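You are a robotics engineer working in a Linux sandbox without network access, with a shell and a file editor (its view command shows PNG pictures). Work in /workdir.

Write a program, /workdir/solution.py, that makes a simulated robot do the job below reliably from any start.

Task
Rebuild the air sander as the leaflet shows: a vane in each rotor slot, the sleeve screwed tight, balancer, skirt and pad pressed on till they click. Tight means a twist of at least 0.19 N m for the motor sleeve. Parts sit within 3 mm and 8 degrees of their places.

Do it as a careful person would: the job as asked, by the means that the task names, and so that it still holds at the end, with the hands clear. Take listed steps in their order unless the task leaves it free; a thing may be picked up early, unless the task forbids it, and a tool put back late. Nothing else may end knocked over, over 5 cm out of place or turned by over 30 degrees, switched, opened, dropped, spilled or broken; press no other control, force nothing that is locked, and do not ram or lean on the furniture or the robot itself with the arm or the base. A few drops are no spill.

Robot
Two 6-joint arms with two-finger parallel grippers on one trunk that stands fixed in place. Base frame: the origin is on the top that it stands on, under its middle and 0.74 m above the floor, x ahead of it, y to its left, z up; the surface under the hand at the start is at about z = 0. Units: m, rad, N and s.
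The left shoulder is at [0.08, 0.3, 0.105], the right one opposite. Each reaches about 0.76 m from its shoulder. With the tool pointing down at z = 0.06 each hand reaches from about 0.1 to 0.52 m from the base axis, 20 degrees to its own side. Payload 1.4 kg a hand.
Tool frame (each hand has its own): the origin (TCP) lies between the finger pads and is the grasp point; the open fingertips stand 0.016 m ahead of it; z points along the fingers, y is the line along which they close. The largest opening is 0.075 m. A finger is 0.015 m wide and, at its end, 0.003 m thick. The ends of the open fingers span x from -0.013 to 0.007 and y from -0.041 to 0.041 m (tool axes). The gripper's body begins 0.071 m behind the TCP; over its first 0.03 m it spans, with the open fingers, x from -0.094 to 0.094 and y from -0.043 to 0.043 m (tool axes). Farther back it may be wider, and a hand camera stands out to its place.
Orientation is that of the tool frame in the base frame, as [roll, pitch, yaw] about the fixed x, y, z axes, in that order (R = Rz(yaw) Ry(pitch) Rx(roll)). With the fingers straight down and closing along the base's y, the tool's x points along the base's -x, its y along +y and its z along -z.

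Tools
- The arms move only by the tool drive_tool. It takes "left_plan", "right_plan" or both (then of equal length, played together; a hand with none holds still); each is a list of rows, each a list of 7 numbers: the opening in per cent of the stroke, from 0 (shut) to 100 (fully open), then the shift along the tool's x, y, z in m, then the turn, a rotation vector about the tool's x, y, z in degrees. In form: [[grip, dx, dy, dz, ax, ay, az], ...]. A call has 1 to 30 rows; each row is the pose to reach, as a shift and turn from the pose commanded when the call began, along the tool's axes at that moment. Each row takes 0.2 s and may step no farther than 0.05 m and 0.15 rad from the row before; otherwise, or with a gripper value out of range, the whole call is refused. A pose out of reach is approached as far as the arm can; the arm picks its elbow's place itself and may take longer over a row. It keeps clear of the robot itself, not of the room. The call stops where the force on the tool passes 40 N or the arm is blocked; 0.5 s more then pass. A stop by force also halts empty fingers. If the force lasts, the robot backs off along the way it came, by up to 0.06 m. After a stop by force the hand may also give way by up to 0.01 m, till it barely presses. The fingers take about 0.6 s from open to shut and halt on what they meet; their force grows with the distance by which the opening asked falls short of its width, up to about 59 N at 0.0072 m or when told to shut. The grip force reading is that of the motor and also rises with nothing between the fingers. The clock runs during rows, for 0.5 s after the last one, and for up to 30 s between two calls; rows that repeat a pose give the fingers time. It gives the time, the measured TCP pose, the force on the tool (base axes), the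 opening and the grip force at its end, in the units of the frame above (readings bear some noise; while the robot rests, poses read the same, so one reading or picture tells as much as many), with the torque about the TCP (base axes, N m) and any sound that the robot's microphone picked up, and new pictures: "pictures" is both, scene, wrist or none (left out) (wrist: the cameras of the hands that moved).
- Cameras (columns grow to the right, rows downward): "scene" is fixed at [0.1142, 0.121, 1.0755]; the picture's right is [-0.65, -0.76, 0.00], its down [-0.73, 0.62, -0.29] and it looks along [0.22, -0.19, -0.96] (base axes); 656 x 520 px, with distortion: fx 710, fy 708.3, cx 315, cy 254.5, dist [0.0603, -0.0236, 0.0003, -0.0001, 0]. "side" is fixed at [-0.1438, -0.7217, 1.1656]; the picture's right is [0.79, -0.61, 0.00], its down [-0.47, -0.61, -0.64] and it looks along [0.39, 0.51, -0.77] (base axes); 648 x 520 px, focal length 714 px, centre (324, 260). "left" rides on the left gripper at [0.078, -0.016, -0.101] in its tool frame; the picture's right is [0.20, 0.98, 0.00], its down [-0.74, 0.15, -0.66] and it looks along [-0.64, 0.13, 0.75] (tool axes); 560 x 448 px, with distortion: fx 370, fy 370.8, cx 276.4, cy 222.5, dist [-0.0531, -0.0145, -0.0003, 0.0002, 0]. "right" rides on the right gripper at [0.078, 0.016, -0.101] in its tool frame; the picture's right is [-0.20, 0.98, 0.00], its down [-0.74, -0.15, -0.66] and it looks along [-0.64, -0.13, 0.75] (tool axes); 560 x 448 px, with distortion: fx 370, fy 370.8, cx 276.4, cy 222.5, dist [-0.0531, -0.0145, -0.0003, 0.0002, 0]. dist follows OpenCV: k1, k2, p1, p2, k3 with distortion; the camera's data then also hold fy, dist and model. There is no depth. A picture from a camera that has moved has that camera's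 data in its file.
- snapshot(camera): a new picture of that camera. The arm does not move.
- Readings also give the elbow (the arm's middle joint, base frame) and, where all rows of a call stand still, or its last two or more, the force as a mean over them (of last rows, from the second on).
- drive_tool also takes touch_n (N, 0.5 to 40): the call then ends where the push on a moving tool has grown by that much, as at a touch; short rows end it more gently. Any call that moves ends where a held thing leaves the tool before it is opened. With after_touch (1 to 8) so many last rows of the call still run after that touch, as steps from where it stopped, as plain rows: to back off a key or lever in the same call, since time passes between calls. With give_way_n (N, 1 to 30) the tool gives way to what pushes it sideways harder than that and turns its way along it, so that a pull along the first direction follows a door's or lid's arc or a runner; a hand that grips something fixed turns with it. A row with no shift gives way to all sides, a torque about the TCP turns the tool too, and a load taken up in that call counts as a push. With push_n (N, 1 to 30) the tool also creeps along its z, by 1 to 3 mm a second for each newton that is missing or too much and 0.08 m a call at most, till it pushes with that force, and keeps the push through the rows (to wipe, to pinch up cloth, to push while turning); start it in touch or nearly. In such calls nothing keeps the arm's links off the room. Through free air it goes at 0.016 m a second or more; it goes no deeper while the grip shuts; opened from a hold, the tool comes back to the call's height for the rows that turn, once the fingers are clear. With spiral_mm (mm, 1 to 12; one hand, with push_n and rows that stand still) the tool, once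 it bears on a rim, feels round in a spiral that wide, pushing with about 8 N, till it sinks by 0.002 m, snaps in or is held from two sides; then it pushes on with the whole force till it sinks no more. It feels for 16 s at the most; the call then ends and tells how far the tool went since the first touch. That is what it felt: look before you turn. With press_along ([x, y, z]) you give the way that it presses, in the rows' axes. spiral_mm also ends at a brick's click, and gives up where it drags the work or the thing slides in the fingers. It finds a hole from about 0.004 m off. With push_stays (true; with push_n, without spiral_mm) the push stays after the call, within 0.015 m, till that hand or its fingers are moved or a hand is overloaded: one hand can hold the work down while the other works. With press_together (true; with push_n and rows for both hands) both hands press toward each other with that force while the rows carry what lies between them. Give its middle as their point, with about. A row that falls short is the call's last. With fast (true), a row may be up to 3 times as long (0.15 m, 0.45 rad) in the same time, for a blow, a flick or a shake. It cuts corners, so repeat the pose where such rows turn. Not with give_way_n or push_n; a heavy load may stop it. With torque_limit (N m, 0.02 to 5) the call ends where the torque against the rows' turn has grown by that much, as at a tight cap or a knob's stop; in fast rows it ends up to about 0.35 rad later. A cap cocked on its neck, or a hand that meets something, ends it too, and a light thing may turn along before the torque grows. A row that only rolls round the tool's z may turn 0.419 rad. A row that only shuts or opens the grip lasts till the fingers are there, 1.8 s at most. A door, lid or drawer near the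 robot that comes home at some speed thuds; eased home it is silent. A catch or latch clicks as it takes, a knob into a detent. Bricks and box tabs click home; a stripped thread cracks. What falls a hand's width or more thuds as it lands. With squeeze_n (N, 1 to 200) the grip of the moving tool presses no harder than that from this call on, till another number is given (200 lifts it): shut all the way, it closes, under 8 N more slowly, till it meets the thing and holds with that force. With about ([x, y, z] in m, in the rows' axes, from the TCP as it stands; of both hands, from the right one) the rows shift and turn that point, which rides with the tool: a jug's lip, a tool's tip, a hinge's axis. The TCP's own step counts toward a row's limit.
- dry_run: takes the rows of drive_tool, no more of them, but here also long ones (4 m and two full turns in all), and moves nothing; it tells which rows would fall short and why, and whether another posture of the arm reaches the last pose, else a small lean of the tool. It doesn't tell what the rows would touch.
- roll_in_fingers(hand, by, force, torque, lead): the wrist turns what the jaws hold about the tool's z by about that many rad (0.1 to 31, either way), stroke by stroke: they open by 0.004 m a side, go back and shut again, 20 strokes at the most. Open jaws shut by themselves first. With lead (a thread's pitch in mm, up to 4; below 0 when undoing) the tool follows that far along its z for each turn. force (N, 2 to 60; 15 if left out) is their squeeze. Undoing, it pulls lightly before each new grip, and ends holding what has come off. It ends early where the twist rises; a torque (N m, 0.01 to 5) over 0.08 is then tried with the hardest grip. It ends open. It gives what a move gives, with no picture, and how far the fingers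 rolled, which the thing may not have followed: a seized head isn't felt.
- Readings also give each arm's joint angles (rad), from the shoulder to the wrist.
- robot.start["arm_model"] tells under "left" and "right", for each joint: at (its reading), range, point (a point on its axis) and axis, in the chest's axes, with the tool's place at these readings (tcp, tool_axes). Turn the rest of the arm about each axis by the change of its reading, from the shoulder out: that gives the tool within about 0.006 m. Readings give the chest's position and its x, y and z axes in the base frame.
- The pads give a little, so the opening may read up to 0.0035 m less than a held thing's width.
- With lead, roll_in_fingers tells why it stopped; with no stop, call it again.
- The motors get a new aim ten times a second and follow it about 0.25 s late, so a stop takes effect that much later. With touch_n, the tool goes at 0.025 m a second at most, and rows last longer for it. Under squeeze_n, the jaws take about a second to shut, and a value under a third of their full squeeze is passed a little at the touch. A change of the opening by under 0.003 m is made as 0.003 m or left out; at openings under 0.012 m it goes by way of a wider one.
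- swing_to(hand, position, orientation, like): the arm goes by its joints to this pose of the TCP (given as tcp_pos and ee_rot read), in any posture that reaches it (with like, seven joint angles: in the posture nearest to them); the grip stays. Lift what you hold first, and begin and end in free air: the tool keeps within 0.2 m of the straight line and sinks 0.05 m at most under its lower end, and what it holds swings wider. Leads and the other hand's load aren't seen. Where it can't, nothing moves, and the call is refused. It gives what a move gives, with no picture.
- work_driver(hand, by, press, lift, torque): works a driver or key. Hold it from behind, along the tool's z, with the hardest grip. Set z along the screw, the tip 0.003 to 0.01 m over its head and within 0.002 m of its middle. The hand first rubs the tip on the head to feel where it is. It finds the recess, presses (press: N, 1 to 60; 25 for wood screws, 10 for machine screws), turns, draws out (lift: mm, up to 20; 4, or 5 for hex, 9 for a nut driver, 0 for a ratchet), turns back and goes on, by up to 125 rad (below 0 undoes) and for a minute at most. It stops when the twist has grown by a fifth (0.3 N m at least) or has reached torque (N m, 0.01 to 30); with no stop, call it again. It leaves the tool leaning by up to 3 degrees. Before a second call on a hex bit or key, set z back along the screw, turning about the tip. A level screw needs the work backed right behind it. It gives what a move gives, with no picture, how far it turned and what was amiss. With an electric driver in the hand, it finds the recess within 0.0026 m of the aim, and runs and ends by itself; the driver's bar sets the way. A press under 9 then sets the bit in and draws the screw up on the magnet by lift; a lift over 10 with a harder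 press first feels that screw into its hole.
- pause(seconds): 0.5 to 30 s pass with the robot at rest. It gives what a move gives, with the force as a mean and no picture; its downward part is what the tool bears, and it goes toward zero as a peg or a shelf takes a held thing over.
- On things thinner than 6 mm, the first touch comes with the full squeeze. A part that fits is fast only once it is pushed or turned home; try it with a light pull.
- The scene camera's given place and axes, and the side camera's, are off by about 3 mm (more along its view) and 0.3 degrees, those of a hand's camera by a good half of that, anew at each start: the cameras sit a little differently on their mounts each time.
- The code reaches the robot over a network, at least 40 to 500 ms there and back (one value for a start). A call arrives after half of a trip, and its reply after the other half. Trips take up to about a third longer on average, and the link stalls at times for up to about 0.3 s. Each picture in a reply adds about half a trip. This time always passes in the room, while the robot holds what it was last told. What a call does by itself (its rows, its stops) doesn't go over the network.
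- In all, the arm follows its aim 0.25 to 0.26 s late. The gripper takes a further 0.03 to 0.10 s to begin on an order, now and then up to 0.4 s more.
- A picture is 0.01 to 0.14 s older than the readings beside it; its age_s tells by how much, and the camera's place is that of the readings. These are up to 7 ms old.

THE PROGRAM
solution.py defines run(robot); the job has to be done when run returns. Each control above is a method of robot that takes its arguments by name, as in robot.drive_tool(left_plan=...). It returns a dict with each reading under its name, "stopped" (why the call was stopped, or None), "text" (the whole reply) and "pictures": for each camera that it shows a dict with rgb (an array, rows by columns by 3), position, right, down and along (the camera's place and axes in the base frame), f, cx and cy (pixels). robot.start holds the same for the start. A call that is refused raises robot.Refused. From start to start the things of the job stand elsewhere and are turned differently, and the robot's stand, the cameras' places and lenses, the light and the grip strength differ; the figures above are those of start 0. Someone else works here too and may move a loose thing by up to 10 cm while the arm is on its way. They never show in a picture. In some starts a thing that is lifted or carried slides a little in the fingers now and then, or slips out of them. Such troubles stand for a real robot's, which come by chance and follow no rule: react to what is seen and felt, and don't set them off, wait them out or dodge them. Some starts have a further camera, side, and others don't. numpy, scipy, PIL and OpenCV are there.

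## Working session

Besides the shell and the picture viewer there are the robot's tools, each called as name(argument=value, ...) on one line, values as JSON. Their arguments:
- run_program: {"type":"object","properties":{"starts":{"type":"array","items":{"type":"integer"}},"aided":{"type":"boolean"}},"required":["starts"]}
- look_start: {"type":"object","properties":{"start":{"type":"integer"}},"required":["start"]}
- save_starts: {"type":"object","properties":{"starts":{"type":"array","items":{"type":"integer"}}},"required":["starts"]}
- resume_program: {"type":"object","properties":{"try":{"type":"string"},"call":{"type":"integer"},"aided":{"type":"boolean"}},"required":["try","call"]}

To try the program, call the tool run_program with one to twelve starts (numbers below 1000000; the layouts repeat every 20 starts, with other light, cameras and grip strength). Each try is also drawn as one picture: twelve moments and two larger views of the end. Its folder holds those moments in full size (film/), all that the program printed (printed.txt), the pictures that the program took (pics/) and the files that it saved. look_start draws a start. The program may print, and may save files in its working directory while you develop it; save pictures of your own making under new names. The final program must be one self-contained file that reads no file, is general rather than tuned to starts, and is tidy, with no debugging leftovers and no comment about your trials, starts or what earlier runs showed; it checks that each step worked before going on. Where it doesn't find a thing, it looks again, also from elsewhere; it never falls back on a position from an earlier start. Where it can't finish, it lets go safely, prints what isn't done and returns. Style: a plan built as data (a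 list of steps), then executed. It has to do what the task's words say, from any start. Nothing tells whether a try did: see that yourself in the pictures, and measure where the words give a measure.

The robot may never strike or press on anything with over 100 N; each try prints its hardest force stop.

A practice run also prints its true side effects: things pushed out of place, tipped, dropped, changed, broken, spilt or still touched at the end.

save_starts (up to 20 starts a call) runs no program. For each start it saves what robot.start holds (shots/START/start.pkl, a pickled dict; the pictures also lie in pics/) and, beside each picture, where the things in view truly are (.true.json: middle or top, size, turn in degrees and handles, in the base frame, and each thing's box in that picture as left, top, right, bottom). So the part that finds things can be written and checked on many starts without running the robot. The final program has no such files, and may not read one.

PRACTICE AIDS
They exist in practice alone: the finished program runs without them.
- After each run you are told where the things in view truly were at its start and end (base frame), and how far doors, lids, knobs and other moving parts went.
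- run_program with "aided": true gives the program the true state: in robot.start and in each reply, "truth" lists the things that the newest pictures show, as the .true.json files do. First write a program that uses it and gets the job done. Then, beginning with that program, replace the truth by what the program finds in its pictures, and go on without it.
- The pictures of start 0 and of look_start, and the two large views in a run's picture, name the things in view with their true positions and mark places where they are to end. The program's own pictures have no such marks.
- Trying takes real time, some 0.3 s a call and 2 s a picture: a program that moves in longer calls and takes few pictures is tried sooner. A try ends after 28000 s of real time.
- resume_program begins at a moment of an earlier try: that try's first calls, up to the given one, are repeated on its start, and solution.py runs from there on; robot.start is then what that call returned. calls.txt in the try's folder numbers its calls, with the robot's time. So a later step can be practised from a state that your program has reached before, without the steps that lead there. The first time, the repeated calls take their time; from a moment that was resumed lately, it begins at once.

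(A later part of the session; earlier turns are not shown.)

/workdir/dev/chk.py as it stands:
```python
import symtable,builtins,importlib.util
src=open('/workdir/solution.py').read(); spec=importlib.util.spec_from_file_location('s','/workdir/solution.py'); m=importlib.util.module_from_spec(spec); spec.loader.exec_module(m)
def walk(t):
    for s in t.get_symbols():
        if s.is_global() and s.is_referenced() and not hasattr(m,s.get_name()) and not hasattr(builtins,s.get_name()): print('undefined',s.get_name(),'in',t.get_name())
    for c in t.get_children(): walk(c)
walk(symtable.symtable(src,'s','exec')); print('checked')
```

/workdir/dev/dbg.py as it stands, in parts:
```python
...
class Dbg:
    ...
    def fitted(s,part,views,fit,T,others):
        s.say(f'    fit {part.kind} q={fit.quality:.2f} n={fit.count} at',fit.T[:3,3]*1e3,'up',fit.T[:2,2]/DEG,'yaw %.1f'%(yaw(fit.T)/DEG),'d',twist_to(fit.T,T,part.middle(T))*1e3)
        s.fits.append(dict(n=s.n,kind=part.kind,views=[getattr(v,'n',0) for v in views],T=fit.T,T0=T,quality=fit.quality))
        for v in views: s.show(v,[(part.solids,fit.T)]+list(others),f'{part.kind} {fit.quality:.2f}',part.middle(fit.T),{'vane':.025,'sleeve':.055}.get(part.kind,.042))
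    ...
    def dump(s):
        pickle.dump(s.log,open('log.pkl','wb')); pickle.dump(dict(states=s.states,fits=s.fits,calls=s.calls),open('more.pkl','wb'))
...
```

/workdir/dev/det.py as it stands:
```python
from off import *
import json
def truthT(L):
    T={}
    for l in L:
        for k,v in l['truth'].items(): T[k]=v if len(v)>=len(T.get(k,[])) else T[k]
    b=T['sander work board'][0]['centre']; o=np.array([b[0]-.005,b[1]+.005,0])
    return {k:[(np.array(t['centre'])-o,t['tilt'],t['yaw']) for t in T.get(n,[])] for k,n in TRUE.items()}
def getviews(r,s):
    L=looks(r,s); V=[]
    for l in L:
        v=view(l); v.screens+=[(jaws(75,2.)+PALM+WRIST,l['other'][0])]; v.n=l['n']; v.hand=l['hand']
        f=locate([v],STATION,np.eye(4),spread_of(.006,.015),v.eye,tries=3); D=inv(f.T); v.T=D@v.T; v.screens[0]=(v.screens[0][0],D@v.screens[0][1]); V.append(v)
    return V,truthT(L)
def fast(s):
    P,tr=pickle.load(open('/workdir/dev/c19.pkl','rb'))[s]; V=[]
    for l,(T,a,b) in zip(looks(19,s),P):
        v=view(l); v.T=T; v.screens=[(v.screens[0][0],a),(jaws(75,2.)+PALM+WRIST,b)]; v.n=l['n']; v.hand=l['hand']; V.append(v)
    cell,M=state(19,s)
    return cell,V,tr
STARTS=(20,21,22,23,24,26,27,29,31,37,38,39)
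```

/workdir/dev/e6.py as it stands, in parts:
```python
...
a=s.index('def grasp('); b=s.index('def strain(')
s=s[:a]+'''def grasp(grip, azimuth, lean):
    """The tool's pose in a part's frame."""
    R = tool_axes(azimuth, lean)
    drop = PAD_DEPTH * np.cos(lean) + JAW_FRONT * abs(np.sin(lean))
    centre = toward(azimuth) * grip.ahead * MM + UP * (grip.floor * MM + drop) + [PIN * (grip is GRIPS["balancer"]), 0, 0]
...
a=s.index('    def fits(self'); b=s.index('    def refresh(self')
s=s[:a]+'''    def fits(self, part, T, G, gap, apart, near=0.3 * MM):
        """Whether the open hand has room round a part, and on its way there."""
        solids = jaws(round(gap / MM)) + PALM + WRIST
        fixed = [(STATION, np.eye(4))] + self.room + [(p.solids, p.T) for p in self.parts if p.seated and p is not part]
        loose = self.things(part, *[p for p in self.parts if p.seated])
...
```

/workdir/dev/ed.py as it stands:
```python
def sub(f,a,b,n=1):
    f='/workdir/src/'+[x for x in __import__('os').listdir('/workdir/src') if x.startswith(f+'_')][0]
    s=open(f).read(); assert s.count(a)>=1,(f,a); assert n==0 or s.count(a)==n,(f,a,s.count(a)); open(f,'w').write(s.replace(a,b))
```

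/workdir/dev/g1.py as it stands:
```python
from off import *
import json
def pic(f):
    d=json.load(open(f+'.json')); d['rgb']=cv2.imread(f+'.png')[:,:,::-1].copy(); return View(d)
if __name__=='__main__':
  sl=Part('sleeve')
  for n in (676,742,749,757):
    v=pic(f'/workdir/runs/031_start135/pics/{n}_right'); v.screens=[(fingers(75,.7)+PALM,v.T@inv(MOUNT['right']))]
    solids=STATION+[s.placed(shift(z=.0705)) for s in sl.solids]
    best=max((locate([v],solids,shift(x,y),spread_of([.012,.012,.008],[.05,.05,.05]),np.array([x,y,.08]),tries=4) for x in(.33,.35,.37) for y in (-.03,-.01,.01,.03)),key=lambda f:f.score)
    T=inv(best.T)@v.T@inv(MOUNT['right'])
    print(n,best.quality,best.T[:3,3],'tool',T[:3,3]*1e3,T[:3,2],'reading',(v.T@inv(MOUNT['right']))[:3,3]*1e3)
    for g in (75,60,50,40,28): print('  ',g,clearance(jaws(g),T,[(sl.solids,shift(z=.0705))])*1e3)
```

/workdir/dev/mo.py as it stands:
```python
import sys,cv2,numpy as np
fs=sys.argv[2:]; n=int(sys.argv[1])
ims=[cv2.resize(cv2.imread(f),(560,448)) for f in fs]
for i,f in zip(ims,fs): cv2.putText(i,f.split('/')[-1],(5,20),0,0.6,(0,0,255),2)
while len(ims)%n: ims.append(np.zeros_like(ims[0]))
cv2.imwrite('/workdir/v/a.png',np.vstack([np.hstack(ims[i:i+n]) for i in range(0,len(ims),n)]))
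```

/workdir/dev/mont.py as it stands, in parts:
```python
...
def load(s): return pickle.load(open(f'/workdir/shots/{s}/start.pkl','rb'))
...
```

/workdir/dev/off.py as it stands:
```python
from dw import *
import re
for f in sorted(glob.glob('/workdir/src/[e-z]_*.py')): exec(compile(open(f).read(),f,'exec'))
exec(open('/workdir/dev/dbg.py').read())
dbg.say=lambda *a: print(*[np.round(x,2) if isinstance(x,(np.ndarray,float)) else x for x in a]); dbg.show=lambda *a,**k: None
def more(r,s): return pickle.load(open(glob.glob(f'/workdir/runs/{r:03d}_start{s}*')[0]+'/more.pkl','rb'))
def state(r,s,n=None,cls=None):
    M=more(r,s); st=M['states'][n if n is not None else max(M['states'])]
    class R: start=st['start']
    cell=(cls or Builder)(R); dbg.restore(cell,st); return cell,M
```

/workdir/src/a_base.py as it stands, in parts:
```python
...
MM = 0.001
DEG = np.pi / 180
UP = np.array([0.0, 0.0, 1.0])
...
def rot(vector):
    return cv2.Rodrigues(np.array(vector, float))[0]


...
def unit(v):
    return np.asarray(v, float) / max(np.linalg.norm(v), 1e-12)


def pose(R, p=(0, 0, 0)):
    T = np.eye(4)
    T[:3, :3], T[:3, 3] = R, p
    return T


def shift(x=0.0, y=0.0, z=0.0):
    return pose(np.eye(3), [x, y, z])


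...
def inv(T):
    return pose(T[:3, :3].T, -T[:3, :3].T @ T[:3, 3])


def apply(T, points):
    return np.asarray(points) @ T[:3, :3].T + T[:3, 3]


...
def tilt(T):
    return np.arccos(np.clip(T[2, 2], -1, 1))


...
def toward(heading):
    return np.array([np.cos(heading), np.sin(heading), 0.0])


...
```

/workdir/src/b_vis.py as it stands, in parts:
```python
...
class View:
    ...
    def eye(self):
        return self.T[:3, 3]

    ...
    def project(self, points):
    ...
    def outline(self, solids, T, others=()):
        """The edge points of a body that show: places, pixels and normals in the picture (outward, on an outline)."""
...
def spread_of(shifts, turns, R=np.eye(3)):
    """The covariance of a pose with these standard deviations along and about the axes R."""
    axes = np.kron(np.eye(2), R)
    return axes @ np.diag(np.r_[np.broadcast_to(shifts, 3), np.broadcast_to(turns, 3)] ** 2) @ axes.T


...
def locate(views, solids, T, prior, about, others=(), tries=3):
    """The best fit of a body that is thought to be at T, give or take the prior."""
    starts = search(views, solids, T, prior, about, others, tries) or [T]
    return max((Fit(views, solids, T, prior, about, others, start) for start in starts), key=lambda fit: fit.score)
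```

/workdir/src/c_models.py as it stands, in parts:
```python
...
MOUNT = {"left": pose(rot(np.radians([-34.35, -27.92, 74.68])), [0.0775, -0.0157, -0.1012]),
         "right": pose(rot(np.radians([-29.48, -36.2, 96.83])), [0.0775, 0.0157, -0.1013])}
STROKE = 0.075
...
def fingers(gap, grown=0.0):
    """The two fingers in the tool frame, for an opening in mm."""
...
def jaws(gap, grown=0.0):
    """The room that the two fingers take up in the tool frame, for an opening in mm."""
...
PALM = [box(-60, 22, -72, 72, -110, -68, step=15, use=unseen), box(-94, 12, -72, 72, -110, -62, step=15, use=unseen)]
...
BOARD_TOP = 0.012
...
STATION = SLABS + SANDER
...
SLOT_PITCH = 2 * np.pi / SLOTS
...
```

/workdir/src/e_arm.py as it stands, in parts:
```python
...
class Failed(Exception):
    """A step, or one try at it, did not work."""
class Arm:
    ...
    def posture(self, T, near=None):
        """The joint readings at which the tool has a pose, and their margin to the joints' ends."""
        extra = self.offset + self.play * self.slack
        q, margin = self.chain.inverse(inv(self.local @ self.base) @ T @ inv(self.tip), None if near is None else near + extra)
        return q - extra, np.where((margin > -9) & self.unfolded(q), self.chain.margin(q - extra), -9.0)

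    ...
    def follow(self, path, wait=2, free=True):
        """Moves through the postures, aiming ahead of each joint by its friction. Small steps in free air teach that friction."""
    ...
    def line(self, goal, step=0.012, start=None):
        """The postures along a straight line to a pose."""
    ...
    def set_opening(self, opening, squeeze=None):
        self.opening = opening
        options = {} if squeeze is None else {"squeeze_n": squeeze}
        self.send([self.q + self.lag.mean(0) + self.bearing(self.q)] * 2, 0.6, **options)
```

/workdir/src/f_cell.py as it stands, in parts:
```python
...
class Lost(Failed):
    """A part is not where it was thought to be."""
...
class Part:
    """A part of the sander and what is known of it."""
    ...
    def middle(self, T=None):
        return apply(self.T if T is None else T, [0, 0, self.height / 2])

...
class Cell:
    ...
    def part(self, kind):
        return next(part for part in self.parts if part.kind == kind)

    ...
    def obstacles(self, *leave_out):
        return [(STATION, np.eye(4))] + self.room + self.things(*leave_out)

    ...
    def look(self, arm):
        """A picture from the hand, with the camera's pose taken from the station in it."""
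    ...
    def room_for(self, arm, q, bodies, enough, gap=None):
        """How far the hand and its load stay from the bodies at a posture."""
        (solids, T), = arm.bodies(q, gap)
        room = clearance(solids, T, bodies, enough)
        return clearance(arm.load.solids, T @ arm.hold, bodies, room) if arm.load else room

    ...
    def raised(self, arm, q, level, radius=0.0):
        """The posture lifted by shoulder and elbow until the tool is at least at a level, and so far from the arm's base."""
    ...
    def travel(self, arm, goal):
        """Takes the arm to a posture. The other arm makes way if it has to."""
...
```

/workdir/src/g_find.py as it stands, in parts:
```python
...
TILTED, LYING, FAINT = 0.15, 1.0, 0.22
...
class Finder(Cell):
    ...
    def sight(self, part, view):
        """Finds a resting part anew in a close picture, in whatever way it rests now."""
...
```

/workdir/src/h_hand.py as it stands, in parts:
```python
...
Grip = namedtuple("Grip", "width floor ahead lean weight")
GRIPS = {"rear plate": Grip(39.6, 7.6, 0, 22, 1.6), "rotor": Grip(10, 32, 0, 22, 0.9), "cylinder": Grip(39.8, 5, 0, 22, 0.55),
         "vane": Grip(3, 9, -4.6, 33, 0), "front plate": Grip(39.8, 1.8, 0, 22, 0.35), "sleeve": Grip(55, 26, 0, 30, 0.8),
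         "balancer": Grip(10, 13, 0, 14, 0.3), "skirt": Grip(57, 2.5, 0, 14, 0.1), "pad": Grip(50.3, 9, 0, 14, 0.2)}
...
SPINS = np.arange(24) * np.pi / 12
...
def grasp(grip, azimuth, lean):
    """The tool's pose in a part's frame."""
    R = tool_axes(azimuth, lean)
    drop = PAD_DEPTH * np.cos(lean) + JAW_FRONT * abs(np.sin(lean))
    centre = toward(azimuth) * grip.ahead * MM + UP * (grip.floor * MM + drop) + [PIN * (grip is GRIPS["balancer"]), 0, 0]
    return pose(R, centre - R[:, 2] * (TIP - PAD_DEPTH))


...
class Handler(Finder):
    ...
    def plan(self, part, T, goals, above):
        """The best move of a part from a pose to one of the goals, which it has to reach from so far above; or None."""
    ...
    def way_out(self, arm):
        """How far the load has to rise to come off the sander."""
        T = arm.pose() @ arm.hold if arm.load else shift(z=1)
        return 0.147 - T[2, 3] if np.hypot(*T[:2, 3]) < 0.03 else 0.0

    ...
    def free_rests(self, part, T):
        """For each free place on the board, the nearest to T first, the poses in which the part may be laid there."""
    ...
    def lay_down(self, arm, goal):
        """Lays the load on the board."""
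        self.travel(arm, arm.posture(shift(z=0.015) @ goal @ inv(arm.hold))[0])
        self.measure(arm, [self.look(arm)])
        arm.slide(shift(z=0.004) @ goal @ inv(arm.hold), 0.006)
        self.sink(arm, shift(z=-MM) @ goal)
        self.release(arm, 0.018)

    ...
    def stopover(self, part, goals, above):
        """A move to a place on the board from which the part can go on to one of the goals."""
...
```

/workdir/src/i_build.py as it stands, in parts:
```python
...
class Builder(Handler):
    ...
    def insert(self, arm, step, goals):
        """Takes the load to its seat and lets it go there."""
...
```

```bash
cd /workdir; for d in runs/031*; do echo $d $(grep -c swing_to $d/calls.txt) $(grep swing_to $d/calls.txt | awk '{print $1"@"$2}' | tr '\n' ' ') $(tail -1 $d/calls.txt); done; cat dev/an.py | head -40
```

```text
runs/031_start120 2 1@1.5 2@2.7 747 948.6 s drive_tool
runs/031_start121 2 1@1.5 2@3.0 722 1213.9 s drive_tool
runs/031_start122 2 1@1.4 2@2.7 682 957.2 s drive_tool
runs/031_start127 5 1@1.5 2@2.8 448@624.6 667@972.1 707@1045.1 804 1309.7 s drive_tool
runs/031_start129 4 1@1.4 2@2.6 619@846.6 756@1067.7 939 1245.7 s drive_tool
runs/031_start130 2 1@1.4 2@2.7 755 1009.9 s drive_tool
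runs/031_start132 2 1@1.4 2@2.5 769 945.1 s drive_tool
runs/031_start133 2 1@1.5 2@2.7 661 938.4 s drive_tool
runs/031_start135 10 1@1.6 2@3.1 88@160.7 130@236.2 706@1146.3 711@1153.1 716@1159.9 721@1166.6 726@1174.2 731@1180.7 733 1184.0 s drive_tool
runs/031_start136 2 1@1.4 2@2.7 760 1079.3 s drive_tool
runs/031_start138 2 1@1.5 2@2.8 669 1026.3 s drive_tool
runs/031_start139 2 1@1.5 2@2.9 713 1184.7 s drive_tool
"""an.py run: summary of each start of a run"""
import sys,glob,re,pickle,numpy as np
r=int(sys.argv[1])
for d in sorted(glob.glob(f'/workdir/runs/{r:03d}_start*'),key=lambda d:int(d.split('start')[1])):
    try: L=open(d+'/log.txt',errors='ignore').read().split('\n')
    except OSError: continue
    out=[]; held=None; prev=''; nb={}
    for l in L:
        m=re.match(r'\[(\d+) (\d+)s\]\s+(.*)',l)
        if not m: continue
        n,t,x=m.groups()
        if x.startswith('shut'): held=re.match(r'shut (.*?) [\d.]+ ',x).group(1)
        if x.startswith(('plan','=== mark')) and ('STEP' in x or x.startswith('plan')): held=None
        if x.startswith('sunk'): held=None
        if x.startswith('fit'):
            kind=re.match(r'fit (.*?) q=',x).group(1); D=np.array(x.split(' d [')[1].strip(']').split(),float)
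            if kind==held and (np.linalg.norm(D[:3])>2.5 or np.linalg.norm(D[3:])>70): out.append(f'{n}:slide {kind} {np.linalg.norm(D[:3]):.1f}mm {np.linalg.norm(D[3:]):.0f}mr')
        if x.startswith('sight') and np.linalg.norm(D[:3])>12: out.append(f'{n}:moved {kind} {np.linalg.norm(D[:3]):.0f}')
        if x.startswith('BLOCKED'): nb[x[8:]]=nb.get(x[8:],0)+1
        if x.startswith(('FAILED','CRASH')): out.append(f'{n}:{x[:70]}')
        if x.startswith('!') and 'heard: snap' not in x and not x.endswith("]']") : out.append(f'{n}:{x[2:90]}')
        if 'stopover' in x: out.append(f'{n}:stopover {x.split()[1]}')
    print(d.split('start')[1],f'[{n} calls {t}s]','; '.join(out),nb or '')
```

```bash
cd /workdir; cat > dev/ev.py <<'E'
"""ev.py run start call [before after]: the pictures round a call of a final-build run"""
import sys,glob,os,subprocess
r,s,c=map(int,sys.argv[1:4]); a,b=map(int,sys.argv[4:6]) if len(sys.argv)>4 else (2,2)
d=f'/workdir/runs/{r:03d}_start{s}'
calls=[l.split() for l in open(d+'/calls.txt')]
snaps=[int(l[0]) for l in calls if l[-1]=='snapshot']
pics=[p for p in sorted(glob.glob(d+'/pics/*.png'),key=lambda p:int(os.path.basename(p).split('_')[0])) if not os.path.basename(p).startswith('000')]
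assert len(pics)==len(snaps),(len(pics),len(snaps))
k=sum(n<=c for n in snaps)
print(' '.join(pics[max(k-a,0):k+b]))
print([(snaps[i],os.path.basename(pics[i])) for i in range(max(k-a,0),min(k+b,len(pics)))],file=sys.stderr)
E
python3 dev/mo.py 6 $(python3 dev/ev.py 31 127 448 1 2) $(python3 dev/ev.py 31 127 667 1 2) $(python3 dev/ev.py 31 129 619 1 2) $(python3 dev/ev.py 31 129 756 1 2) $(python3 dev/ev.py 31 135 88 1 2) $(python3 dev/ev.py 31 135 130 1 2); python3 -c "
import cv2;i=cv2.imread('/workdir/v/a.png');cv2.imwrite('/workdir/v/a.png',cv2.resize(i,None,fx=.6,fy=.6,interpolation=cv2.INTER_AREA))"
```

```text
[(445, '488_right.png'), (452, '496_right.png'), (454, '498_left.png')]
[(663, '715_left.png'), (674, '726_left.png'), (677, '729_left.png')]
[(614, '663_left.png'), (626, '675_left.png'), (629, '678_left.png')]
[(748, '801_left.png'), (761, '815_right.png'), (762, '816_left.png')]
[(84, '102_left.png'), (92, '111_left.png'), (96, '116_left.png')]
[(128, '152_left.png'), (134, '159_left.png'), (137, '163_left.png')]
```

View /workdir/v/a.png

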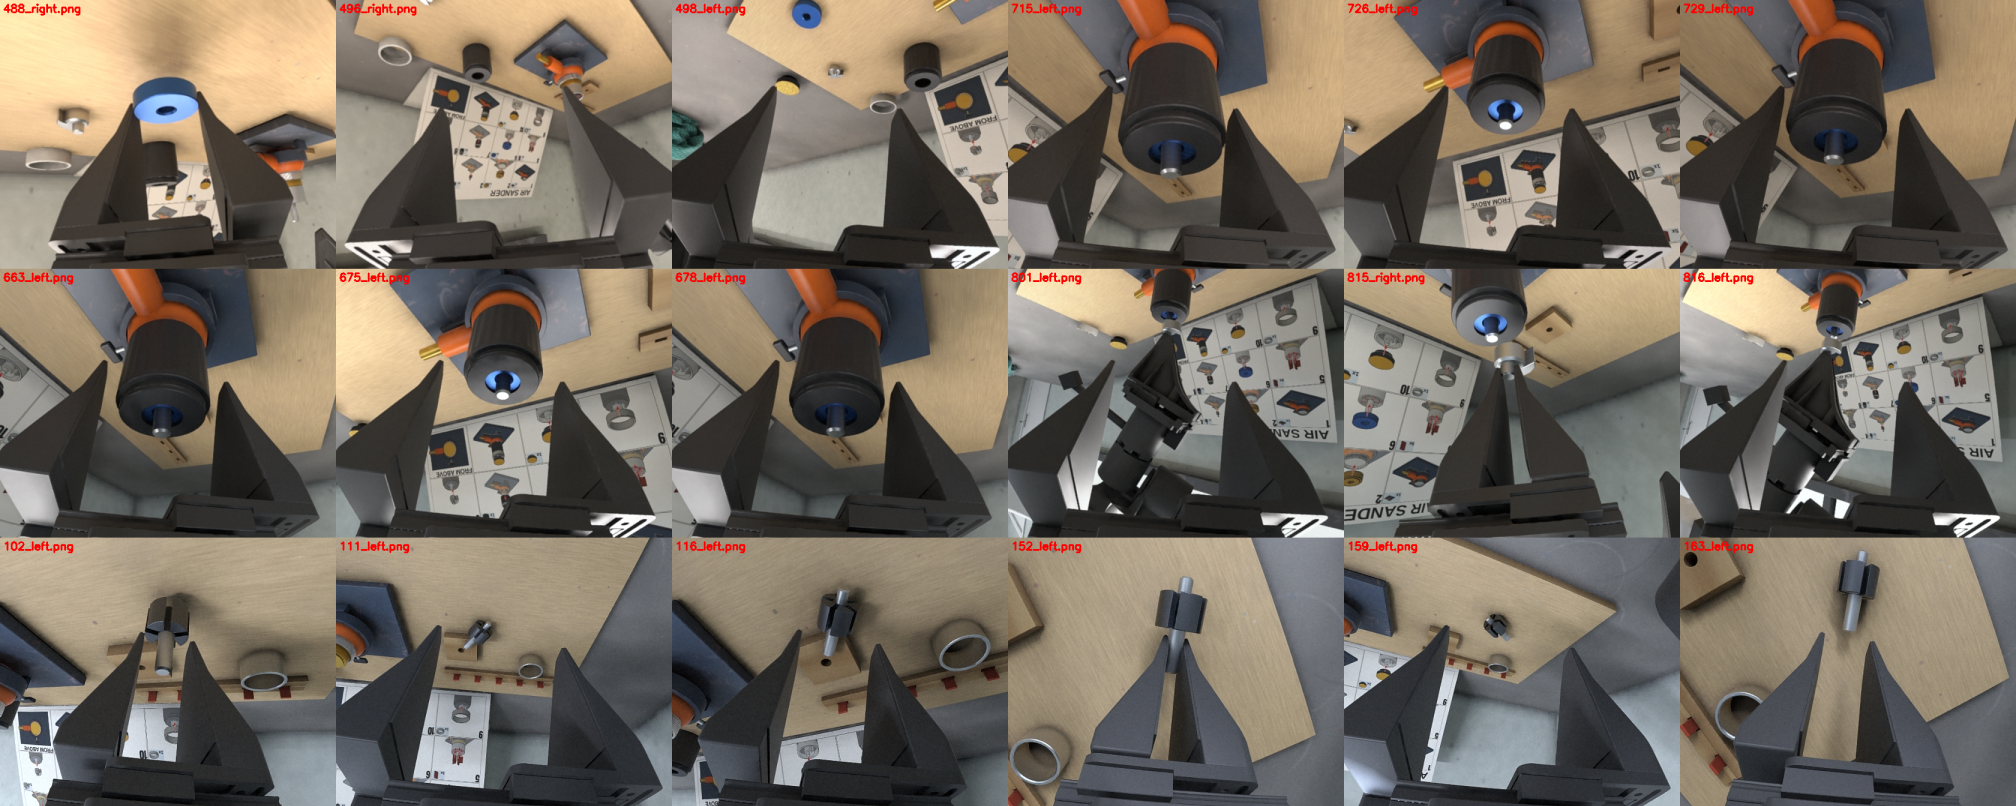

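```bash
cd /workdir/dev; for r in 24 25 26 27 28 29 30; do echo "== $r"; python3 an.py $r | cut -c1-420; done
```

```text
== 24
0 [642 calls 1045s] 106:slide cylinder 2.6mm 17mr; 600:moved pad 65 {'cylinder': 3}
2 [679 calls 1223s]  {'vane': 1}
3 [35 calls 52s]  
4 [36 calls 89s]  
6 [757 calls 1461s] 600:stopover balancer {'vane': 4}
9 [668 calls 1307s] 55:FAILED the rear plate had to be taken anew; 87:stopover rotor; 128:slide rotor 2.2mm 191mr; 134:slide rotor 0.5mm 152mr; 226:FAILED there is no free way for the left arm; 260:FAILED the vane is not where it was; 513:slide sleeve 5.0mm 6mr; 619:stopover balancer; 622:stopover balancer; 654:FAILED the balancer is not between the jaws; 662:FAILED there is no free way for the left arm; 666:FAILED t
10 [35 calls 51s]  
11 [35 calls 101s]  
16 [33 calls 51s]  
17 [33 calls 57s]  
18 [33 calls 50s]  
19 [35 calls 111s]  
== 25
43 [751 calls 1186s] 612:moved balancer 50 {'vane': 2}
44 [766 calls 1410s] 89:drive_tool stopped in row 4 (left hand): the held thing left the tool; the commanded pos; 90:FAILED the left arm was stopped: stopped in row 4 (left hand): the hel; 94:slide rotor 24.1mm 91mr; 94:moved rotor 24; 163:slide cylinder 2.7mm 20mr; 410:moved front plate 51; 684:drive_tool stopped in row 2 (right hand): the arm was blocked; the commanded pose is now; 685:FAILED the right arm was stop
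45 [667 calls 862s]  
47 [334 calls 582s] 325:FAILED there is no free way for the left arm; 328:FAILED there is no free way for the left arm; 330:FAILED there is no free way for the left arm 
48 [377 calls 920s] 167:FAILED the rotor is not to be found; 271:FAILED the rotor is not to be found; 375:FAILED the rotor is not to be found 
50 [707 calls 1081s]  
51 [782 calls 1250s] 38:moved rear plate 84; 587:stopover balancer; 619:slide balancer 3.1mm 33mr {'vane': 3}
56 [785 calls 1086s] 85:stopover rotor; 141:slide rotor 3.5mm 16mr; 205:FAILED the vane is not where it was; 464:slide front plate 2.6mm 13mr {'vane': 1}
57 [369 calls 555s] 122:slide cylinder 2.9mm 54mr; 357:FAILED there is no free way for the left arm; 359:FAILED there is no free way for the left arm; 361:FAILED there is no free way for the left arm {'cylinder': 1}
58 [764 calls 1312s] 36:FAILED the left arm cannot reach there; 72:stopover rotor; 184:FAILED the cylinder does not sit right {'vane': 1}
59 [704 calls 1073s] 108:stopover rotor; 111:stopover rotor 
== 26
45 [286 calls 462s] 61:slide vane 7.3mm 37mr; 165:FAILED the left arm cannot reach there; 260:FAILED the left arm cannot reach there 
47 [189 calls 436s] 35:FAILED the vane cannot be reached; 37:FAILED the vane cannot be reached; 100:FAILED the vane is not where it was; 110:FAILED the vane is not where it was; 120:FAILED the vane is not where it was 
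50 [491 calls 1110s] 153:FAILED the vane is not to be found; 255:FAILED the vane is not to be found; 357:FAILED the vane is not to be found 
59 [311 calls 593s] 86:slide vane 4.0mm 7mr; 91:FAILED the vane is not where it was; 101:FAILED the vane is not where it was; 111:FAILED the vane is not where it was; 171:slide vane 4.1mm 5mr; 249:slide vane 4.1mm 7mr; 262:FAILED the left arm cannot reach there; 287:FAILED there is no free way for the left arm; 311:FAILED there is no free way for the left arm 
== 27
47 [194 calls 356s] 35:FAILED the vane cannot be reached; 37:FAILED the vane cannot be reached; 63:stopover vane 
50 [225 calls 494s] 68:FAILED the vane cannot be reached; 70:FAILED the vane cannot be reached; 72:FAILED the vane cannot be reached; 97:stopover vane; 112:slide vane 2.6mm 36mr; 151:FAILED the left arm cannot reach there 
59 [146 calls 251s] 59:slide vane 3.0mm 3mr; 144:FAILED the vane is not where it was; 146:CRASH Traceback (most recent call last): 
== 28
67 [715 calls 1028s] 47:slide rear plate 2.9mm 12mr; 582:drive_tool stopped in row 4 (right hand): the held thing left the tool; the commanded po; 583:FAILED the right arm was stopped: stopped in row 4 (right hand): the h; 588:slide balancer 28.0mm 218mr; 588:moved balancer 28 {'vane': 1}
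73 [861 calls 1124s] 102:FAILED the cylinder is not to be seen in the jaws; 283:FAILED the vane would not go in; 366:FAILED the vane would not go in {'vane': 14}
== 29
60 [727 calls 1094s]  
61 [686 calls 933s] 304:slide vane 2.7mm 4mr 
62 [713 calls 1028s] 412:slide front plate 2.6mm 18mr 
66 [417 calls 619s] 123:moved cylinder 25; 123:FAILED the cylinder is not where it was; 127:moved cylinder 98; 413:FAILED the front plate cannot be reached; 415:FAILED the front plate cannot be reached; 417:FAILED the front plate cannot be reached 
68 [689 calls 1168s] 38:moved rear plate 63 
69 [771 calls 1148s] 71:stopover rotor; 121:FAILED the rotor is not between the jaws; 127:slide rotor 47.1mm 2834mr; 127:moved rotor 47; 593:stopover balancer; 596:stopover balancer 
72 [703 calls 1145s] 186:FAILED the vane is not to be seen in the jaws 
74 [927 calls 1116s] 585:FAILED the vane would not go in; 899:slide pad 3.2mm 4mr {'cylinder': 2, 'vane': 8}
75 [690 calls 988s]  
77 [152 calls 220s] 116:FAILED the cylinder is not where it was; 126:FAILED the cylinder is not where it was; 146:FAILED the cylinder is not to be seen in the jaws; 148:FAILED the cylinder is not to be seen in the jaws; 152:FAILED the cylinder is not to be seen in the jaws 
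93 [644 calls 960s]  {'cylinder': 1}
== 30
103 [678 calls 1283s] 117:moved cylinder 86; 117:FAILED the cylinder is not where it was; 122:moved cylinder 87; 636:slide pad 3.0mm 15mr {'vane': 1}
104 [688 calls 1048s]  
105 [672 calls 938s] 356:FAILED the front plate is not within reach {'front plate': 1}
106 [732 calls 1313s] 547:stopover balancer 
108 [685 calls 980s]  
109 [794 calls 996s] 85:stopover rotor; 88:moved rotor 17; 88:stopover rotor; 447:slide front plate 3.0mm 9mr; 620:stopover balancer; 623:stopover balancer {'cylinder': 1, 'front plate': 1}
110 [689 calls 928s] 410:slide front plate 2.8mm 16mr 
111 [711 calls 1017s] 540:stopover balancer; 572:slide balancer 3.9mm 22mr 
114 [636 calls 870s]  
116 [802 calls 1088s] 69:stopover rotor; 729:slide pad 2.7mm 47mr {'pad': 2}
117 [753 calls 993s] 583:stopover balancer 
```

```bash
cd /workdir/dev; export OMP_NUM_THREADS=1 OPENBLAS_NUM_THREADS=1; cat > g2.py <<'E'
from g1 import *
b=Part('balancer'); com=np.array([-3.6,0,7.36])*MM
# descend the support height over the sphere of down directions
H=ConvexHull(b.cloud); P=b.cloud[H.vertices]-com
rng=np.random.default_rng(0); out=[]
for k in range(600):
    d=unit(rng.normal(size=3))
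    for it in range(400):
        c=d+rng.normal(size=(20,3))*.03; c/=np.linalg.norm(c,axis=1)[:,None]
        h=(c@P.T).max(1)
        if h.min()<(P@d).max(): d=c[h.argmin()]
    out.append(d)
cl=[]
for d in out:
    for c in cl:
        if c[0]@d>.985: c[1]+=1; break
    else: cl.append([d,1])
for d,n in sorted(cl,key=lambda c:-c[1]): print(n,d,'tilt %.0f az %.0f h %.1f'%(np.degrees(np.arccos(-d[2])),np.degrees(np.arctan2(d[1],d[0])),(P@d).max()*1e3))
V=[]
for n in (764,809,813,859):
    v=pic(f'/workdir/runs/031_start127/pics/{n}_right'); v.screens=[(fingers(75 if n in(764,813) else 28,.7)+PALM,v.T@inv(MOUNT['right']))]
    best=max((locate([v],STATION,shift(x,y),spread_of([.015,.015,.008],[.04,.04,.04]),v.eye,tries=4) for x in(.33,.36,.39) for y in (-.03,0,.03,.06,.09)),key=lambda f:f.score) if n==764 else locate([v],STATION,S,spread_of(.008,.03),v.eye,tries=4)
    if n==764: S=best.T
    print(n,best.quality,best.count,best.T[:3,3]); v.T=inv(best.T)@v.T; v.screens=[(v.screens[0][0],v.T@inv(MOUNT['right']))]; V.append(v)
pickle.dump([(v.T) for v in V],open('/tmp/g2.pkl','wb'))
E
python3 g2.py
```

```text
171 [-0.  0. -1.] tilt 0 az 130 h 7.4
153 [-0.5   0.07  0.86] tilt 150 az 172 h 10.1
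72 [ 0.44 -0.9   0.  ] tilt 90 az -64 h 11.6
51 [0.44 0.9  0.  ] tilt 90 az 64 h 11.6
31 [0.44 0.79 0.43] tilt 116 az 61 h 12.0
29 [-0.91 -0.41  0.  ] tilt 90 az -156 h 12.7
27 [ 0.44 -0.79  0.43] tilt 116 az -61 h 12.0
25 [-0.91  0.41  0.  ] tilt 90 az 156 h 12.7
18 [-0.99  0.14 -0.  ] tilt 90 az 172 h 12.4
14 [-0.99 -0.14 -0.  ] tilt 90 az -172 h 12.4
6 [ 1.   0.1 -0. ] tilt 90 az 6 h 13.5
3 [ 1.  -0.1  0. ] tilt 90 az -6 h 13.5
764 0.5900836088360608 419 [0.38 0.09 0.02]
809 0.506324548233288 369 [0.36 0.09 0.02]
813 0.820037296605688 81 [0.37 0.09 0.02]
859 0.7945572874813854 114 [0.37 0.09 0.02]
```

```bash
cd /workdir/dev; export OMP_NUM_THREADS=1 OPENBLAS_NUM_THREADS=1; cat > g3.py <<'E'
import pickle,glob,numpy as np
out=[]
for d in sorted(glob.glob('/workdir/runs/0[23][09]_start*')):
    try: C=pickle.load(open(d+'/more.pkl','rb'))['calls']
    except Exception: continue
    prev=None
    for n,name,k,r in C:
        if name=='drive_tool' and k.get('squeeze_n')==200:
            h='left' if 'left_plan' in k else 'right'; want=k[h+'_plan'][-1][0]*.75
            if want>0: out.append((r[h+'_finger_gap']*1e3-want,want,prev[h+'_finger_gap']*1e3 if prev else -1,r['time']-prev['time'] if prev else 0,d[-12:],n))
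        prev=r
out.sort(); print(len(out)); 
for o in out[:8]+out[-14:]: print(o)
E
python3 g3.py; cat ed.py; grep -n "heard\|stopped" /workdir/runs/025_start44/log.txt | cut -c1-400 | head
```

```text
550
(-0.6000000000000085, 75.0, 54.4, 1.0, '030_start117', 531)
(-0.6000000000000085, 75.0, 54.4, 1.0, '030_start117', 573)
(-0.6000000000000085, 75.0, 54.5, 1.099999999999909, '/029_start62', 497)
(-0.6000000000000085, 75.0, 54.5, 1.1000000000000227, '/029_start62', 511)
(-0.6000000000000085, 75.0, 54.5, 1.2000000000000455, '/029_start72', 497)
(-0.6000000000000085, 75.0, 54.6, 1.0, '030_start111', 481)
(-0.6000000000000085, 75.0, 54.6, 1.0, '030_start111', 516)
(-0.6000000000000085, 75.0, 63.6, 1.6000000000000227, '/029_start62', 487)
(1.0000000000000036, 20.999999999999996, 19.0, 1.900000000000034, '/029_start66', 315)
(1.0000000000000036, 20.999999999999996, 19.099999999999998, 1.2000000000000455, '030_start109', 379)
(1.0000000000000036, 20.999999999999996, 19.099999999999998, 1.7999999999999545, '/029_start61', 343)
(1.0000000000000036, 20.999999999999996, 19.2, 1.6000000000000227, '/029_start93', 227)
(1.0999999999999943, 68.30000000000001, 66.4, 2.5, '030_start104', 652)
(1.100000000000005, 20.999999999999996, 19.0, 2.199999999999932, '030_start106', 342)
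(1.100000000000005, 20.999999999999996, 19.099999999999998, 1.599999999999966, '030_start108', 236)
(1.100000000000005, 20.999999999999996, 19.099999999999998, 2.1000000000000227, '/029_start68', 246)
(1.2000000000000028, 20.999999999999996, 19.2, 2.3000000000000114, '030_start106', 276)
(1.5, 73.0, 74.5, 2.5, '/029_start60', 482)
(1.8999999999999915, 73.0, 74.89999999999999, 2.0, '030_start116', 465)
(1.8999999999999915, 73.0, 74.89999999999999, 2.1000000000000227, '/029_start61', 419)
(2.0, 73.0, 75.0, 1.8999999999999773, '030_start110', 430)
(2.0, 73.0, 75.0, 3.2000000000000455, '030_start106', 429)
def sub(f,a,b,n=1):
    f='/workdir/src/'+[x for x in __import__('os').listdir('/workdir/src') if x.startswith(f+'_')][0]
    s=open(f).read(); assert s.count(a)>=1,(f,a); assert n==0 or s.count(a)==n,(f,a,s.count(a)); open(f,'w').write(s.replace(a,b))
108:[89 184s]   ! drive_tool stopped in row 4 (left hand): the held thing left the tool; the commanded pose is now the measured one ['stopped in row 4 (left hand): the held thing left the tool; the commanded pose is now the measured one']
109:[90 185s] FAILED the left arm was stopped: stopped in row 4 (left hand): the held thing left the tool; the commanded pose is now the measured one
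847:[617 1174s]   ! drive_tool None ['heard: snap']
951:[684 1275s]   ! drive_tool stopped in row 2 (right hand): the arm was blocked; the commanded pose is now the measured one ['stopped in row 2 (right hand): the arm was blocked; the commanded pose is now the measured one']
952:[685 1276s] FAILED the right arm was stopped: stopped in row 2 (right hand): the arm was blocked; the commanded pose is now the measured one
1014:[721 1329s]   ! drive_tool None ['heard: snap']
1070:[758 1394s]   ! drive_tool None ['heard: snap']
```

```bash
cd /workdir; cp -r src /tmp/src_31; cd dev; cat > /tmp/p.py <<'E'
import sys; sys.path.insert(0,'/workdir/dev')
from ed import sub
# jaws
sub('h','''    def way_out(self, arm):
        """How far the load has to rise to come off the sander."""
        T = arm.pose() @ arm.hold if arm.load else shift(z=1)
        return 0.147 - T[2, 3] if np.hypot(*T[:2, 3]) < 0.03 else 0.0

''','')
sub('i','''    def back_away(self, arm):
        """Lifts the hand straight up, or as nearly so as the arm can."""
        try:
            path = arm.line(shift(z=max(0.04, self.way_out(arm))) @ arm.pose())
        except Failed:
            path = [self.raised(arm, arm.q, arm.pose()[2, 3] + 0.01 * k) for k in range(1, 5)]
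        arm.follow(path, free=False)

''','')
sub('f','''    def park(self, arm):
''','''    def way_out(self, arm):
        """How far the load has to rise to come off the sander."""
        T = arm.pose() @ arm.hold if arm.load else shift(z=1)
        return 0.147 - T[2, 3] if np.hypot(*T[:2, 3]) < 0.03 else 0.0

    def back_away(self, arm):
        """Lifts the hand straight up, or as nearly so as the arm can."""
        try:
            path = arm.line(shift(z=max(0.04, self.way_out(arm))) @ arm.pose())
        except Failed:
            path = [self.raised(arm, arm.q, arm.pose()[2, 3] + 0.01 * k) for k in range(1, 5)]
        arm.follow(path, free=False)

    def set_jaws(self, arm, opening):
        """Sets the empty jaws. Where they could meet something on their way, the hand rises first."""
        gaps = np.linspace(arm.gap, opening, 9) if abs(opening - arm.gap) > 3 * MM else []
        if any(self.room_for(arm, arm.q, self.obstacles(), 0.008, gap) < 0.008 for gap in gaps):
            self.back_away(arm)
        arm.set_opening(opening, 200)
        if arm.gap > opening + 5 * MM:
            arm.set_opening(STROKE)
            self.back_away(arm)
            raise Failed(f"the {arm.hand} jaws caught on something")

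    def park(self, arm):
''')
sub('f','''        arm.opening = STROKE
        for from_afar''','''        for from_afar''')
sub('f','''leaves the other arm room for the postures beside."""
''','''leaves the other arm room for the postures beside."""
        if arm.opening < STROKE:
            self.set_jaws(arm, STROKE)
''')
sub('h','''        arm.set_opening(opening(move.grip, move.spare), 200)
        self.travel''','''        self.set_jaws(arm, opening(move.grip, move.spare))
        self.travel''')
sub('i','''        arm.set_opening(STROKE, 200)
        self.travel(arm, arm.posture(ring''','''        self.set_jaws(arm, STROKE)
        self.travel(arm, arm.posture(ring''')
# fallen balancer
sub('a','''def levelled(T, about):''','''def slanted(T, angle):
    """The pose tipped about a level axis until it has this tilt."""
    return pose(rot(unit(np.cross(T[:3, 2], UP)) * (tilt(T) - angle)) @ T[:3, :3], T[:3, 3])


def levelled(T, about):''')
sub('g','''# The turns about the vertical in which a part is looked for: standing, and where it can fall over, lying.
TURNS = {"rotor": np.arange(3) * SLOT_PITCH / 3, "balancer": np.arange(8) * np.pi / 4}
FALLS = {"rotor": np.arange(12) * np.pi / 6}
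''','''# The turns about the vertical in which a standing part is looked for. For a part that can fall over, the ways in which it
# comes to rest: how far it is tipped and toward which of its sides.
TURNS = {"rotor": np.arange(3) * SLOT_PITCH / 3, "balancer": np.arange(8) * np.pi / 4}
FALLS = {"rotor": np.radians([(90, -90)]), "balancer": np.radians([(150, 180), (103, 63), (103, -63), (90, 180)])}
''')
sub('g','''    fallen = [rot([0, 0, angle]) @ rot([np.pi / 2, 0, 0]) for angle in FALLS.get(part.kind, [])]
''','''    falls = FALLS.get(part.kind, []) if part.losses or part.kind == "rotor" else []
    fallen = [rot([0, 0, angle]) @ rot(np.cross(UP, toward(side)) * tip) for tip, side in falls for angle in SPINS[::2]]
''')
sub('h','''SPINS = np.arange(24) * np.pi / 12

''','''
''')
sub('a','''HANDS = ("left", "right")
''','''SPINS = np.arange(24) * np.pi / 12
HANDS = ("left", "right")
''')
sub('h','''def opening(grip, spare):''','''def across(part, T):
    """Grips across the width of a part that lies on its side or head, and the upright frame in which they are given."""
    heading = np.arctan2(T[1, 2], T[0, 2])
    frame = pose(rot([0, 0, heading]), T[:3, 3])
    points = apply(inv(frame) @ T, part.cloud)
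    y = points[:, 1]
    x = (points[y < y.min() + MM, 0].mean() + points[y > y.max() - MM, 0].mean()) / 2 + 0.003 * np.sin(tilt(T))
    grips = [Grip(np.ptp(y) / MM, floor, 0, 30, GRIPS[part.kind].weight) for floor in (3, 4.5)]
    return grips, inv(T) @ frame @ shift(x, (y.min() + y.max()) / 2, points[:, 2].min())


def opening(grip, spare):''')
sub('h','''        grip = GRIPS[part.kind]
        if part.kind == "vane" and tilt(T) > TILTED:''','''        grip, frame = GRIPS[part.kind], np.eye(4)
        if overturned(part, T):
            grips, frame = across(part, T)
            choices = list(itertools.product(grips, (0, np.pi), range(-42, 43, 6)))
        elif part.kind == "vane" and tilt(T) > TILTED:''')
sub('h','''        grasps = np.array([grasp(grip''','''        grasps = frame @ np.array([grasp(grip''')
sub('h','''def across(part, T):''','''def overturned(part, T):
    """Whether a part has to be set upright before it can be fitted."""
    return tilt(T) > LYING and part.kind not in ("rotor", "vane")


def across(part, T):''')
sub('h','''    def free_rests(self, part, T):
        """For each free place on the board, the nearest to T first, the poses in which the part may be laid there."""
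        axis = unit(T[:3, 2] * [1, 1, 0]) if tilt(T) > LYING else UP
        R = rot(np.cross(T[:3, 2], axis) / np.sinc(np.arccos(min(T[:3, 2] @ axis, 1)) / np.pi)) @ T[:3, :3]
        centred = pose(R) @ shift(z=-part.height / 2)
''','''    def free_rests(self, part, T, slant=None):
        """For each free place on the board, the nearest to T first, the poses in which the part may be laid there."""
        slant = np.pi / 2 * (tilt(T) > LYING) if slant is None else slant
        centred = pose(slanted(T, slant)[:3, :3]) @ shift(z=-part.height / 2)
''')
sub('h','''    def fetch(self, part, goals, above):
        """Picks a part up in such a way that it can go to one of the goals."""
        for _ in range(6):
            direct = self.plan(part, part.T, goals, above)
            move = direct or self.stopover(part, goals, above)
''','''    def righting(self, part):
        """A move that tips an overturned part so far that it falls on its foot, or else onto its side."""
        for slant in (0.0, 0.3, 0.6, np.pi / 2):
            if 0.35 < tilt(part.T) - slant < 1.5:
                for options in itertools.islice(self.free_rests(part, part.T, slant), 0, 24, 4):
                    move = self.plan(part, part.T, shift(z=2 * MM) @ options, 0.02)
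                    if move:
                        return move
        raise Lost(part, "lying so that it can be set upright")

    def fetch(self, part, goals, above):
        """Picks a part up in such a way that it can go to one of the goals."""
        for _ in range(7):
            fallen = overturned(part, part.T)
            direct = None if fallen else self.plan(part, part.T, goals, above)
            move = self.righting(part) if fallen else direct or self.stopover(part, goals, above)
''')
sub('h','''                self.lay_down(move.arm, move.goal)
        raise''','''                self.lay_down(move.arm, move.goal)
                if fallen:
                    self.sight(part, self.look(move.arm))
        raise''')
E
python3 /tmp/p.py; ./fin; python3 chk.py; cat d20.py | head -50
```

```text
0
2063 solution.py
undefined k in top
undefined x in top
undefined z in top
undefined y in top
undefined d in top
undefined side in top
undefined width in top
undefined floor in top
undefined ahead in top
undefined lean in top
checked
"""kinematic smoke test: an ideal arm, recorded pictures are not used"""
from det import *
cell,M=state(30,116,701); rep=dict(cell.robot.start); calls=[]
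class R:
    start=cell.robot.start
    class Refused(Exception): pass
cell.robot=R
def call(name,**k):
    calls.append(name); return dict(stopped=None)
cell.call=call
for a in cell.arms:
    def send(aims,leeway=.12,a=a,orig=a.send,**o):
        orig(aims,9,**o); a.q=a.aim-a.lead(a.driven)
    a.send=send
a,b=cell.arms
cell.aim_camera(a,UP*.14,.2,.5); print(a.pose()[:3,3],cell.apart(a,a.q)); cell.park(a); a.swing(a.q); a.set_opening(.05,200); a.set_opening(.07)
p=cell.part('pad'); print(cell.plan(p,p.T,cell.seats(PLAN[-1]),.018).cost,len(next(cell.free_rests(p,p.T))),cell.stopover(p,cell.seats(PLAN[-1]),.018).cost)
cell,M=state(30,108,min(more(30,108)['states'])); V=[]
for l in looks(30,108)[:16]:
    v=view(l); v.screens+=[(jaws(75,2.)+PALM+WRIST,l['other'][0])]; V.append(v)
cell.survey=lambda arm,variant: V[:8] if arm is cell.arms[0] else V[8:]
cell.room[1:]=[(LEAFLET,shift(.175,-.11)),(LEAFLET,shift(.175,.11))]
cell.parts=[Part(p.kind) for p in cell.parts]; cell.find_parts(); print([p.kind for p in cell.missing()])
v=cell.part('vane'); v.lose(); cell.track_vane(v,V)
```

```bash
cd /workdir/dev; export OMP_NUM_THREADS=1 OPENBLAS_NUM_THREADS=1; cat > g4.py <<'E'
from g1 import *
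import time
cell,M=state(30,116,701)
for p in cell.parts:
    if p.kind in('pad','skirt','balancer'): p.T=None; p.seated=False
for a in cell.arms: a.load=None
b=cell.part('balancer'); Ts=pickle.load(open('/tmp/g2.pkl','rb')); ims=[]
for n,T in zip((764,809,813,859),Ts):
    v=pic(f'/workdir/runs/031_start127/pics/{n}_right'); v.T=T; v.screens=[(fingers(75 if n in(764,813) else 28,.7)+PALM,T@inv(MOUNT['right']))]
    b.T=None; b.last=shift(.03,-.29,.05); b.losses=1; t=time.time()
    try: cell.sight(b,v)
    except Lost as e: print(e); continue
    print(n,'tilt',tilt(b.T)/DEG,'down',-b.T[2,:3],b.middle()*1e3,time.time()-t)
    u=v.project(b.middle()).astype(int); im=cv2.resize(v.rgb[u[1]-40:u[1]+40,u[0]-40:u[0]+40],(400,400),interpolation=cv2.INTER_CUBIC)
    for w in v.outline(b.solids,b.T)[1]: cv2.circle(im,tuple(((w-u+40.5)*5).astype(int)),1,(0,255,0),-1)
    ims.append(im[:,:,::-1])
cv2.imwrite('/workdir/v/a.png',np.hstack(ims))
t=time.time(); m=cell.righting(b); print(m.arm.hand,m.grip,tilt(m.goal)/DEG,m.cost,time.time()-t)
rng=np.random.default_rng(0)
for k in range(24):
    tip,side=FALLS['balancer'][k%4]; R=rot([0,0,rng.uniform(0,6.3)])@rot(np.cross(UP,toward(side))*tip)
    T=pose(R,[rng.uniform(-.11,.11),rng.uniform(-.33,-.13),0]); T[2,3]=BOARD_TOP-apply(T,b.cloud)[:,2].min(); b.T=T; t=time.time(); out=[]
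    try:
        while tilt(b.T)>LYING:
            m=cell.righting(b); out.append((m.arm.hand[0],round(m.grip.width),round(np.degrees(np.arccos(-(b.T@m.grasp)[2,2]))),round(np.degrees(np.arccos(-(m.goal@m.grasp)[2,2]))),round(tilt(m.goal)/DEG),round(m.cost,1))); b.T=shift(z=-.002)@m.goal
    except Lost as e: out.append('LOST')
    print(k%4,T[:2,3]*1e3,out,round(time.time()-t,1))
E
python3 g4.py
```

```text
    fit balancer q=0.48 n=92 at [  24.72 -305.25   23.7 ] up [55.23 10.19] yaw -48.8 d [    4.36   -13.47   -38.29 -1036.08  1486.33  -612.77]
sight balancer 0.45 39 473
764 tilt 101.42914294417285 down [0.5  0.84 0.2 ] [  34.36 -303.47   21.71] 17.283459424972534
    fit balancer q=0.58 n=71 at [  75.2  -216.19   25.09] up [-49.07  23.38] yaw 88.9 d [   36.63    77.89   -38.08 -1912.51  -698.03  1028.04]
sight balancer 0.51 145 177
809 tilt 108.43306002035403 down [0.39 0.86 0.32] [  66.63 -212.11   21.92] 7.351630210876465
    fit balancer q=0.51 n=107 at [  33.47 -298.05   29.67] up [  7.98 -27.68] yaw 100.3 d [    4.86   -12.88   -38.98  2277.02 -1538.4    568.75]
sight balancer 0.48 77 233
813 tilt 149.8177243561819 down [-0.5  -0.05  0.86] [  34.86 -302.88   21.02] 11.659008264541626
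    fit balancer q=0.55 n=64 at [  83.97 -248.39   25.09] up [-40.46  36.85] yaw 71.6 d [   46.91    48.04   -37.87 -1921.32  -403.37   846.63]
sight balancer 0.49 160 193
859 tilt 107.22965974171865 down [0.39 0.87 0.3 ] [  76.91 -241.96   22.13] 7.5342864990234375
right Grip(width=np.float64(25.995432184861986), floor=4.5, ahead=0, lean=30, weight=0.3) 34.37746770784937 4.616624291200751 0.15285968780517578
0 [ -50.65 -321.81] [('r', 29, 18, 42, 90, np.float64(3.5)), ('r', 29, 24, 49, 17, np.float64(3.5))] 0.2
1 [  68.92 -147.45] [('l', 26, 42, 44, 17, np.float64(10.8))] 0.4
2 [  50.49 -221.28] [('r', 26, 42, 44, 17, np.float64(5.8))] 0.2
3 [  69.49 -329.45] [('r', 29, 30, 43, 17, np.float64(5.2))] 0.1
0 [-102.61 -184.07] [('r', 29, 30, 30, 90, np.float64(3.1)), ('l', 29, 30, 43, 17, np.float64(4.9))] 0.4
1 [  79.9  -221.71] [('r', 26, 36, 50, 17, np.float64(7.4))] 0.2
2 [ -17.01 -324.34] [('r', 26, 18, 51, 34, np.float64(4.5))] 0.6
3 [  37.54 -200.56] [('r', 29, 30, 43, 17, np.float64(5.6))] 0.1
0 [ -25.59 -130.56] [('l', 29, 30, 30, 90, np.float64(8.2)), ('r', 29, 6, 50, 34, np.float64(4.5))] 2.7
1 [  40.82 -199.91] [('l', 26, 36, 50, 17, np.float64(8.9))] 0.5
2 [ -24.44 -302.98] [('r', 26, 42, 44, 17, np.float64(4.5))] 0.1
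3 [   5.58 -267.95] [('r', 29, 24, 49, 17, np.float64(6.2))] 0.1
0 [  85.69 -143.19] ['LOST'] 0.6
1 [  15.74 -265.63] [('r', 26, 42, 44, 17, np.float64(5.1))] 0.1
2 [ -35.66 -251.68] [('r', 26, 42, 44, 17, np.float64(4.1))] 0.2
3 [ -60.03 -205.36] [('r', 29, 30, 43, 17, np.float64(3.6))] 0.2
0 [  73.18 -172.58] [('r', 29, 30, 30, 90, np.float64(5.2)), ('r', 29, 18, 38, 34, np.float64(4.9))] 2.1
1 [  82.83 -318.29] [('r', 26, 36, 50, 17, np.float64(6.0))] 0.1
2 [ -76.94 -239.93] [('l', 26, 36, 50, 17, np.float64(7.3))] 0.1
3 [ -59.26 -319.6 ] [('r', 29, 30, 43, 17, np.float64(2.8))] 0.1
0 [ -66.33 -311.85] [('r', 29, 24, 36, 90, np.float64(3.0)), ('r', 29, 24, 49, 17, np.float64(3.7))] 0.2
1 [ -44.29 -195.6 ] [('r', 26, 42, 44, 17, np.float64(4.5))] 0.1
2 [  97.26 -256.98] ['LOST'] 0.9
3 [  28.4  -144.57] [('r', 29, 42, 31, 17, np.float64(5.4))] 0.1
```

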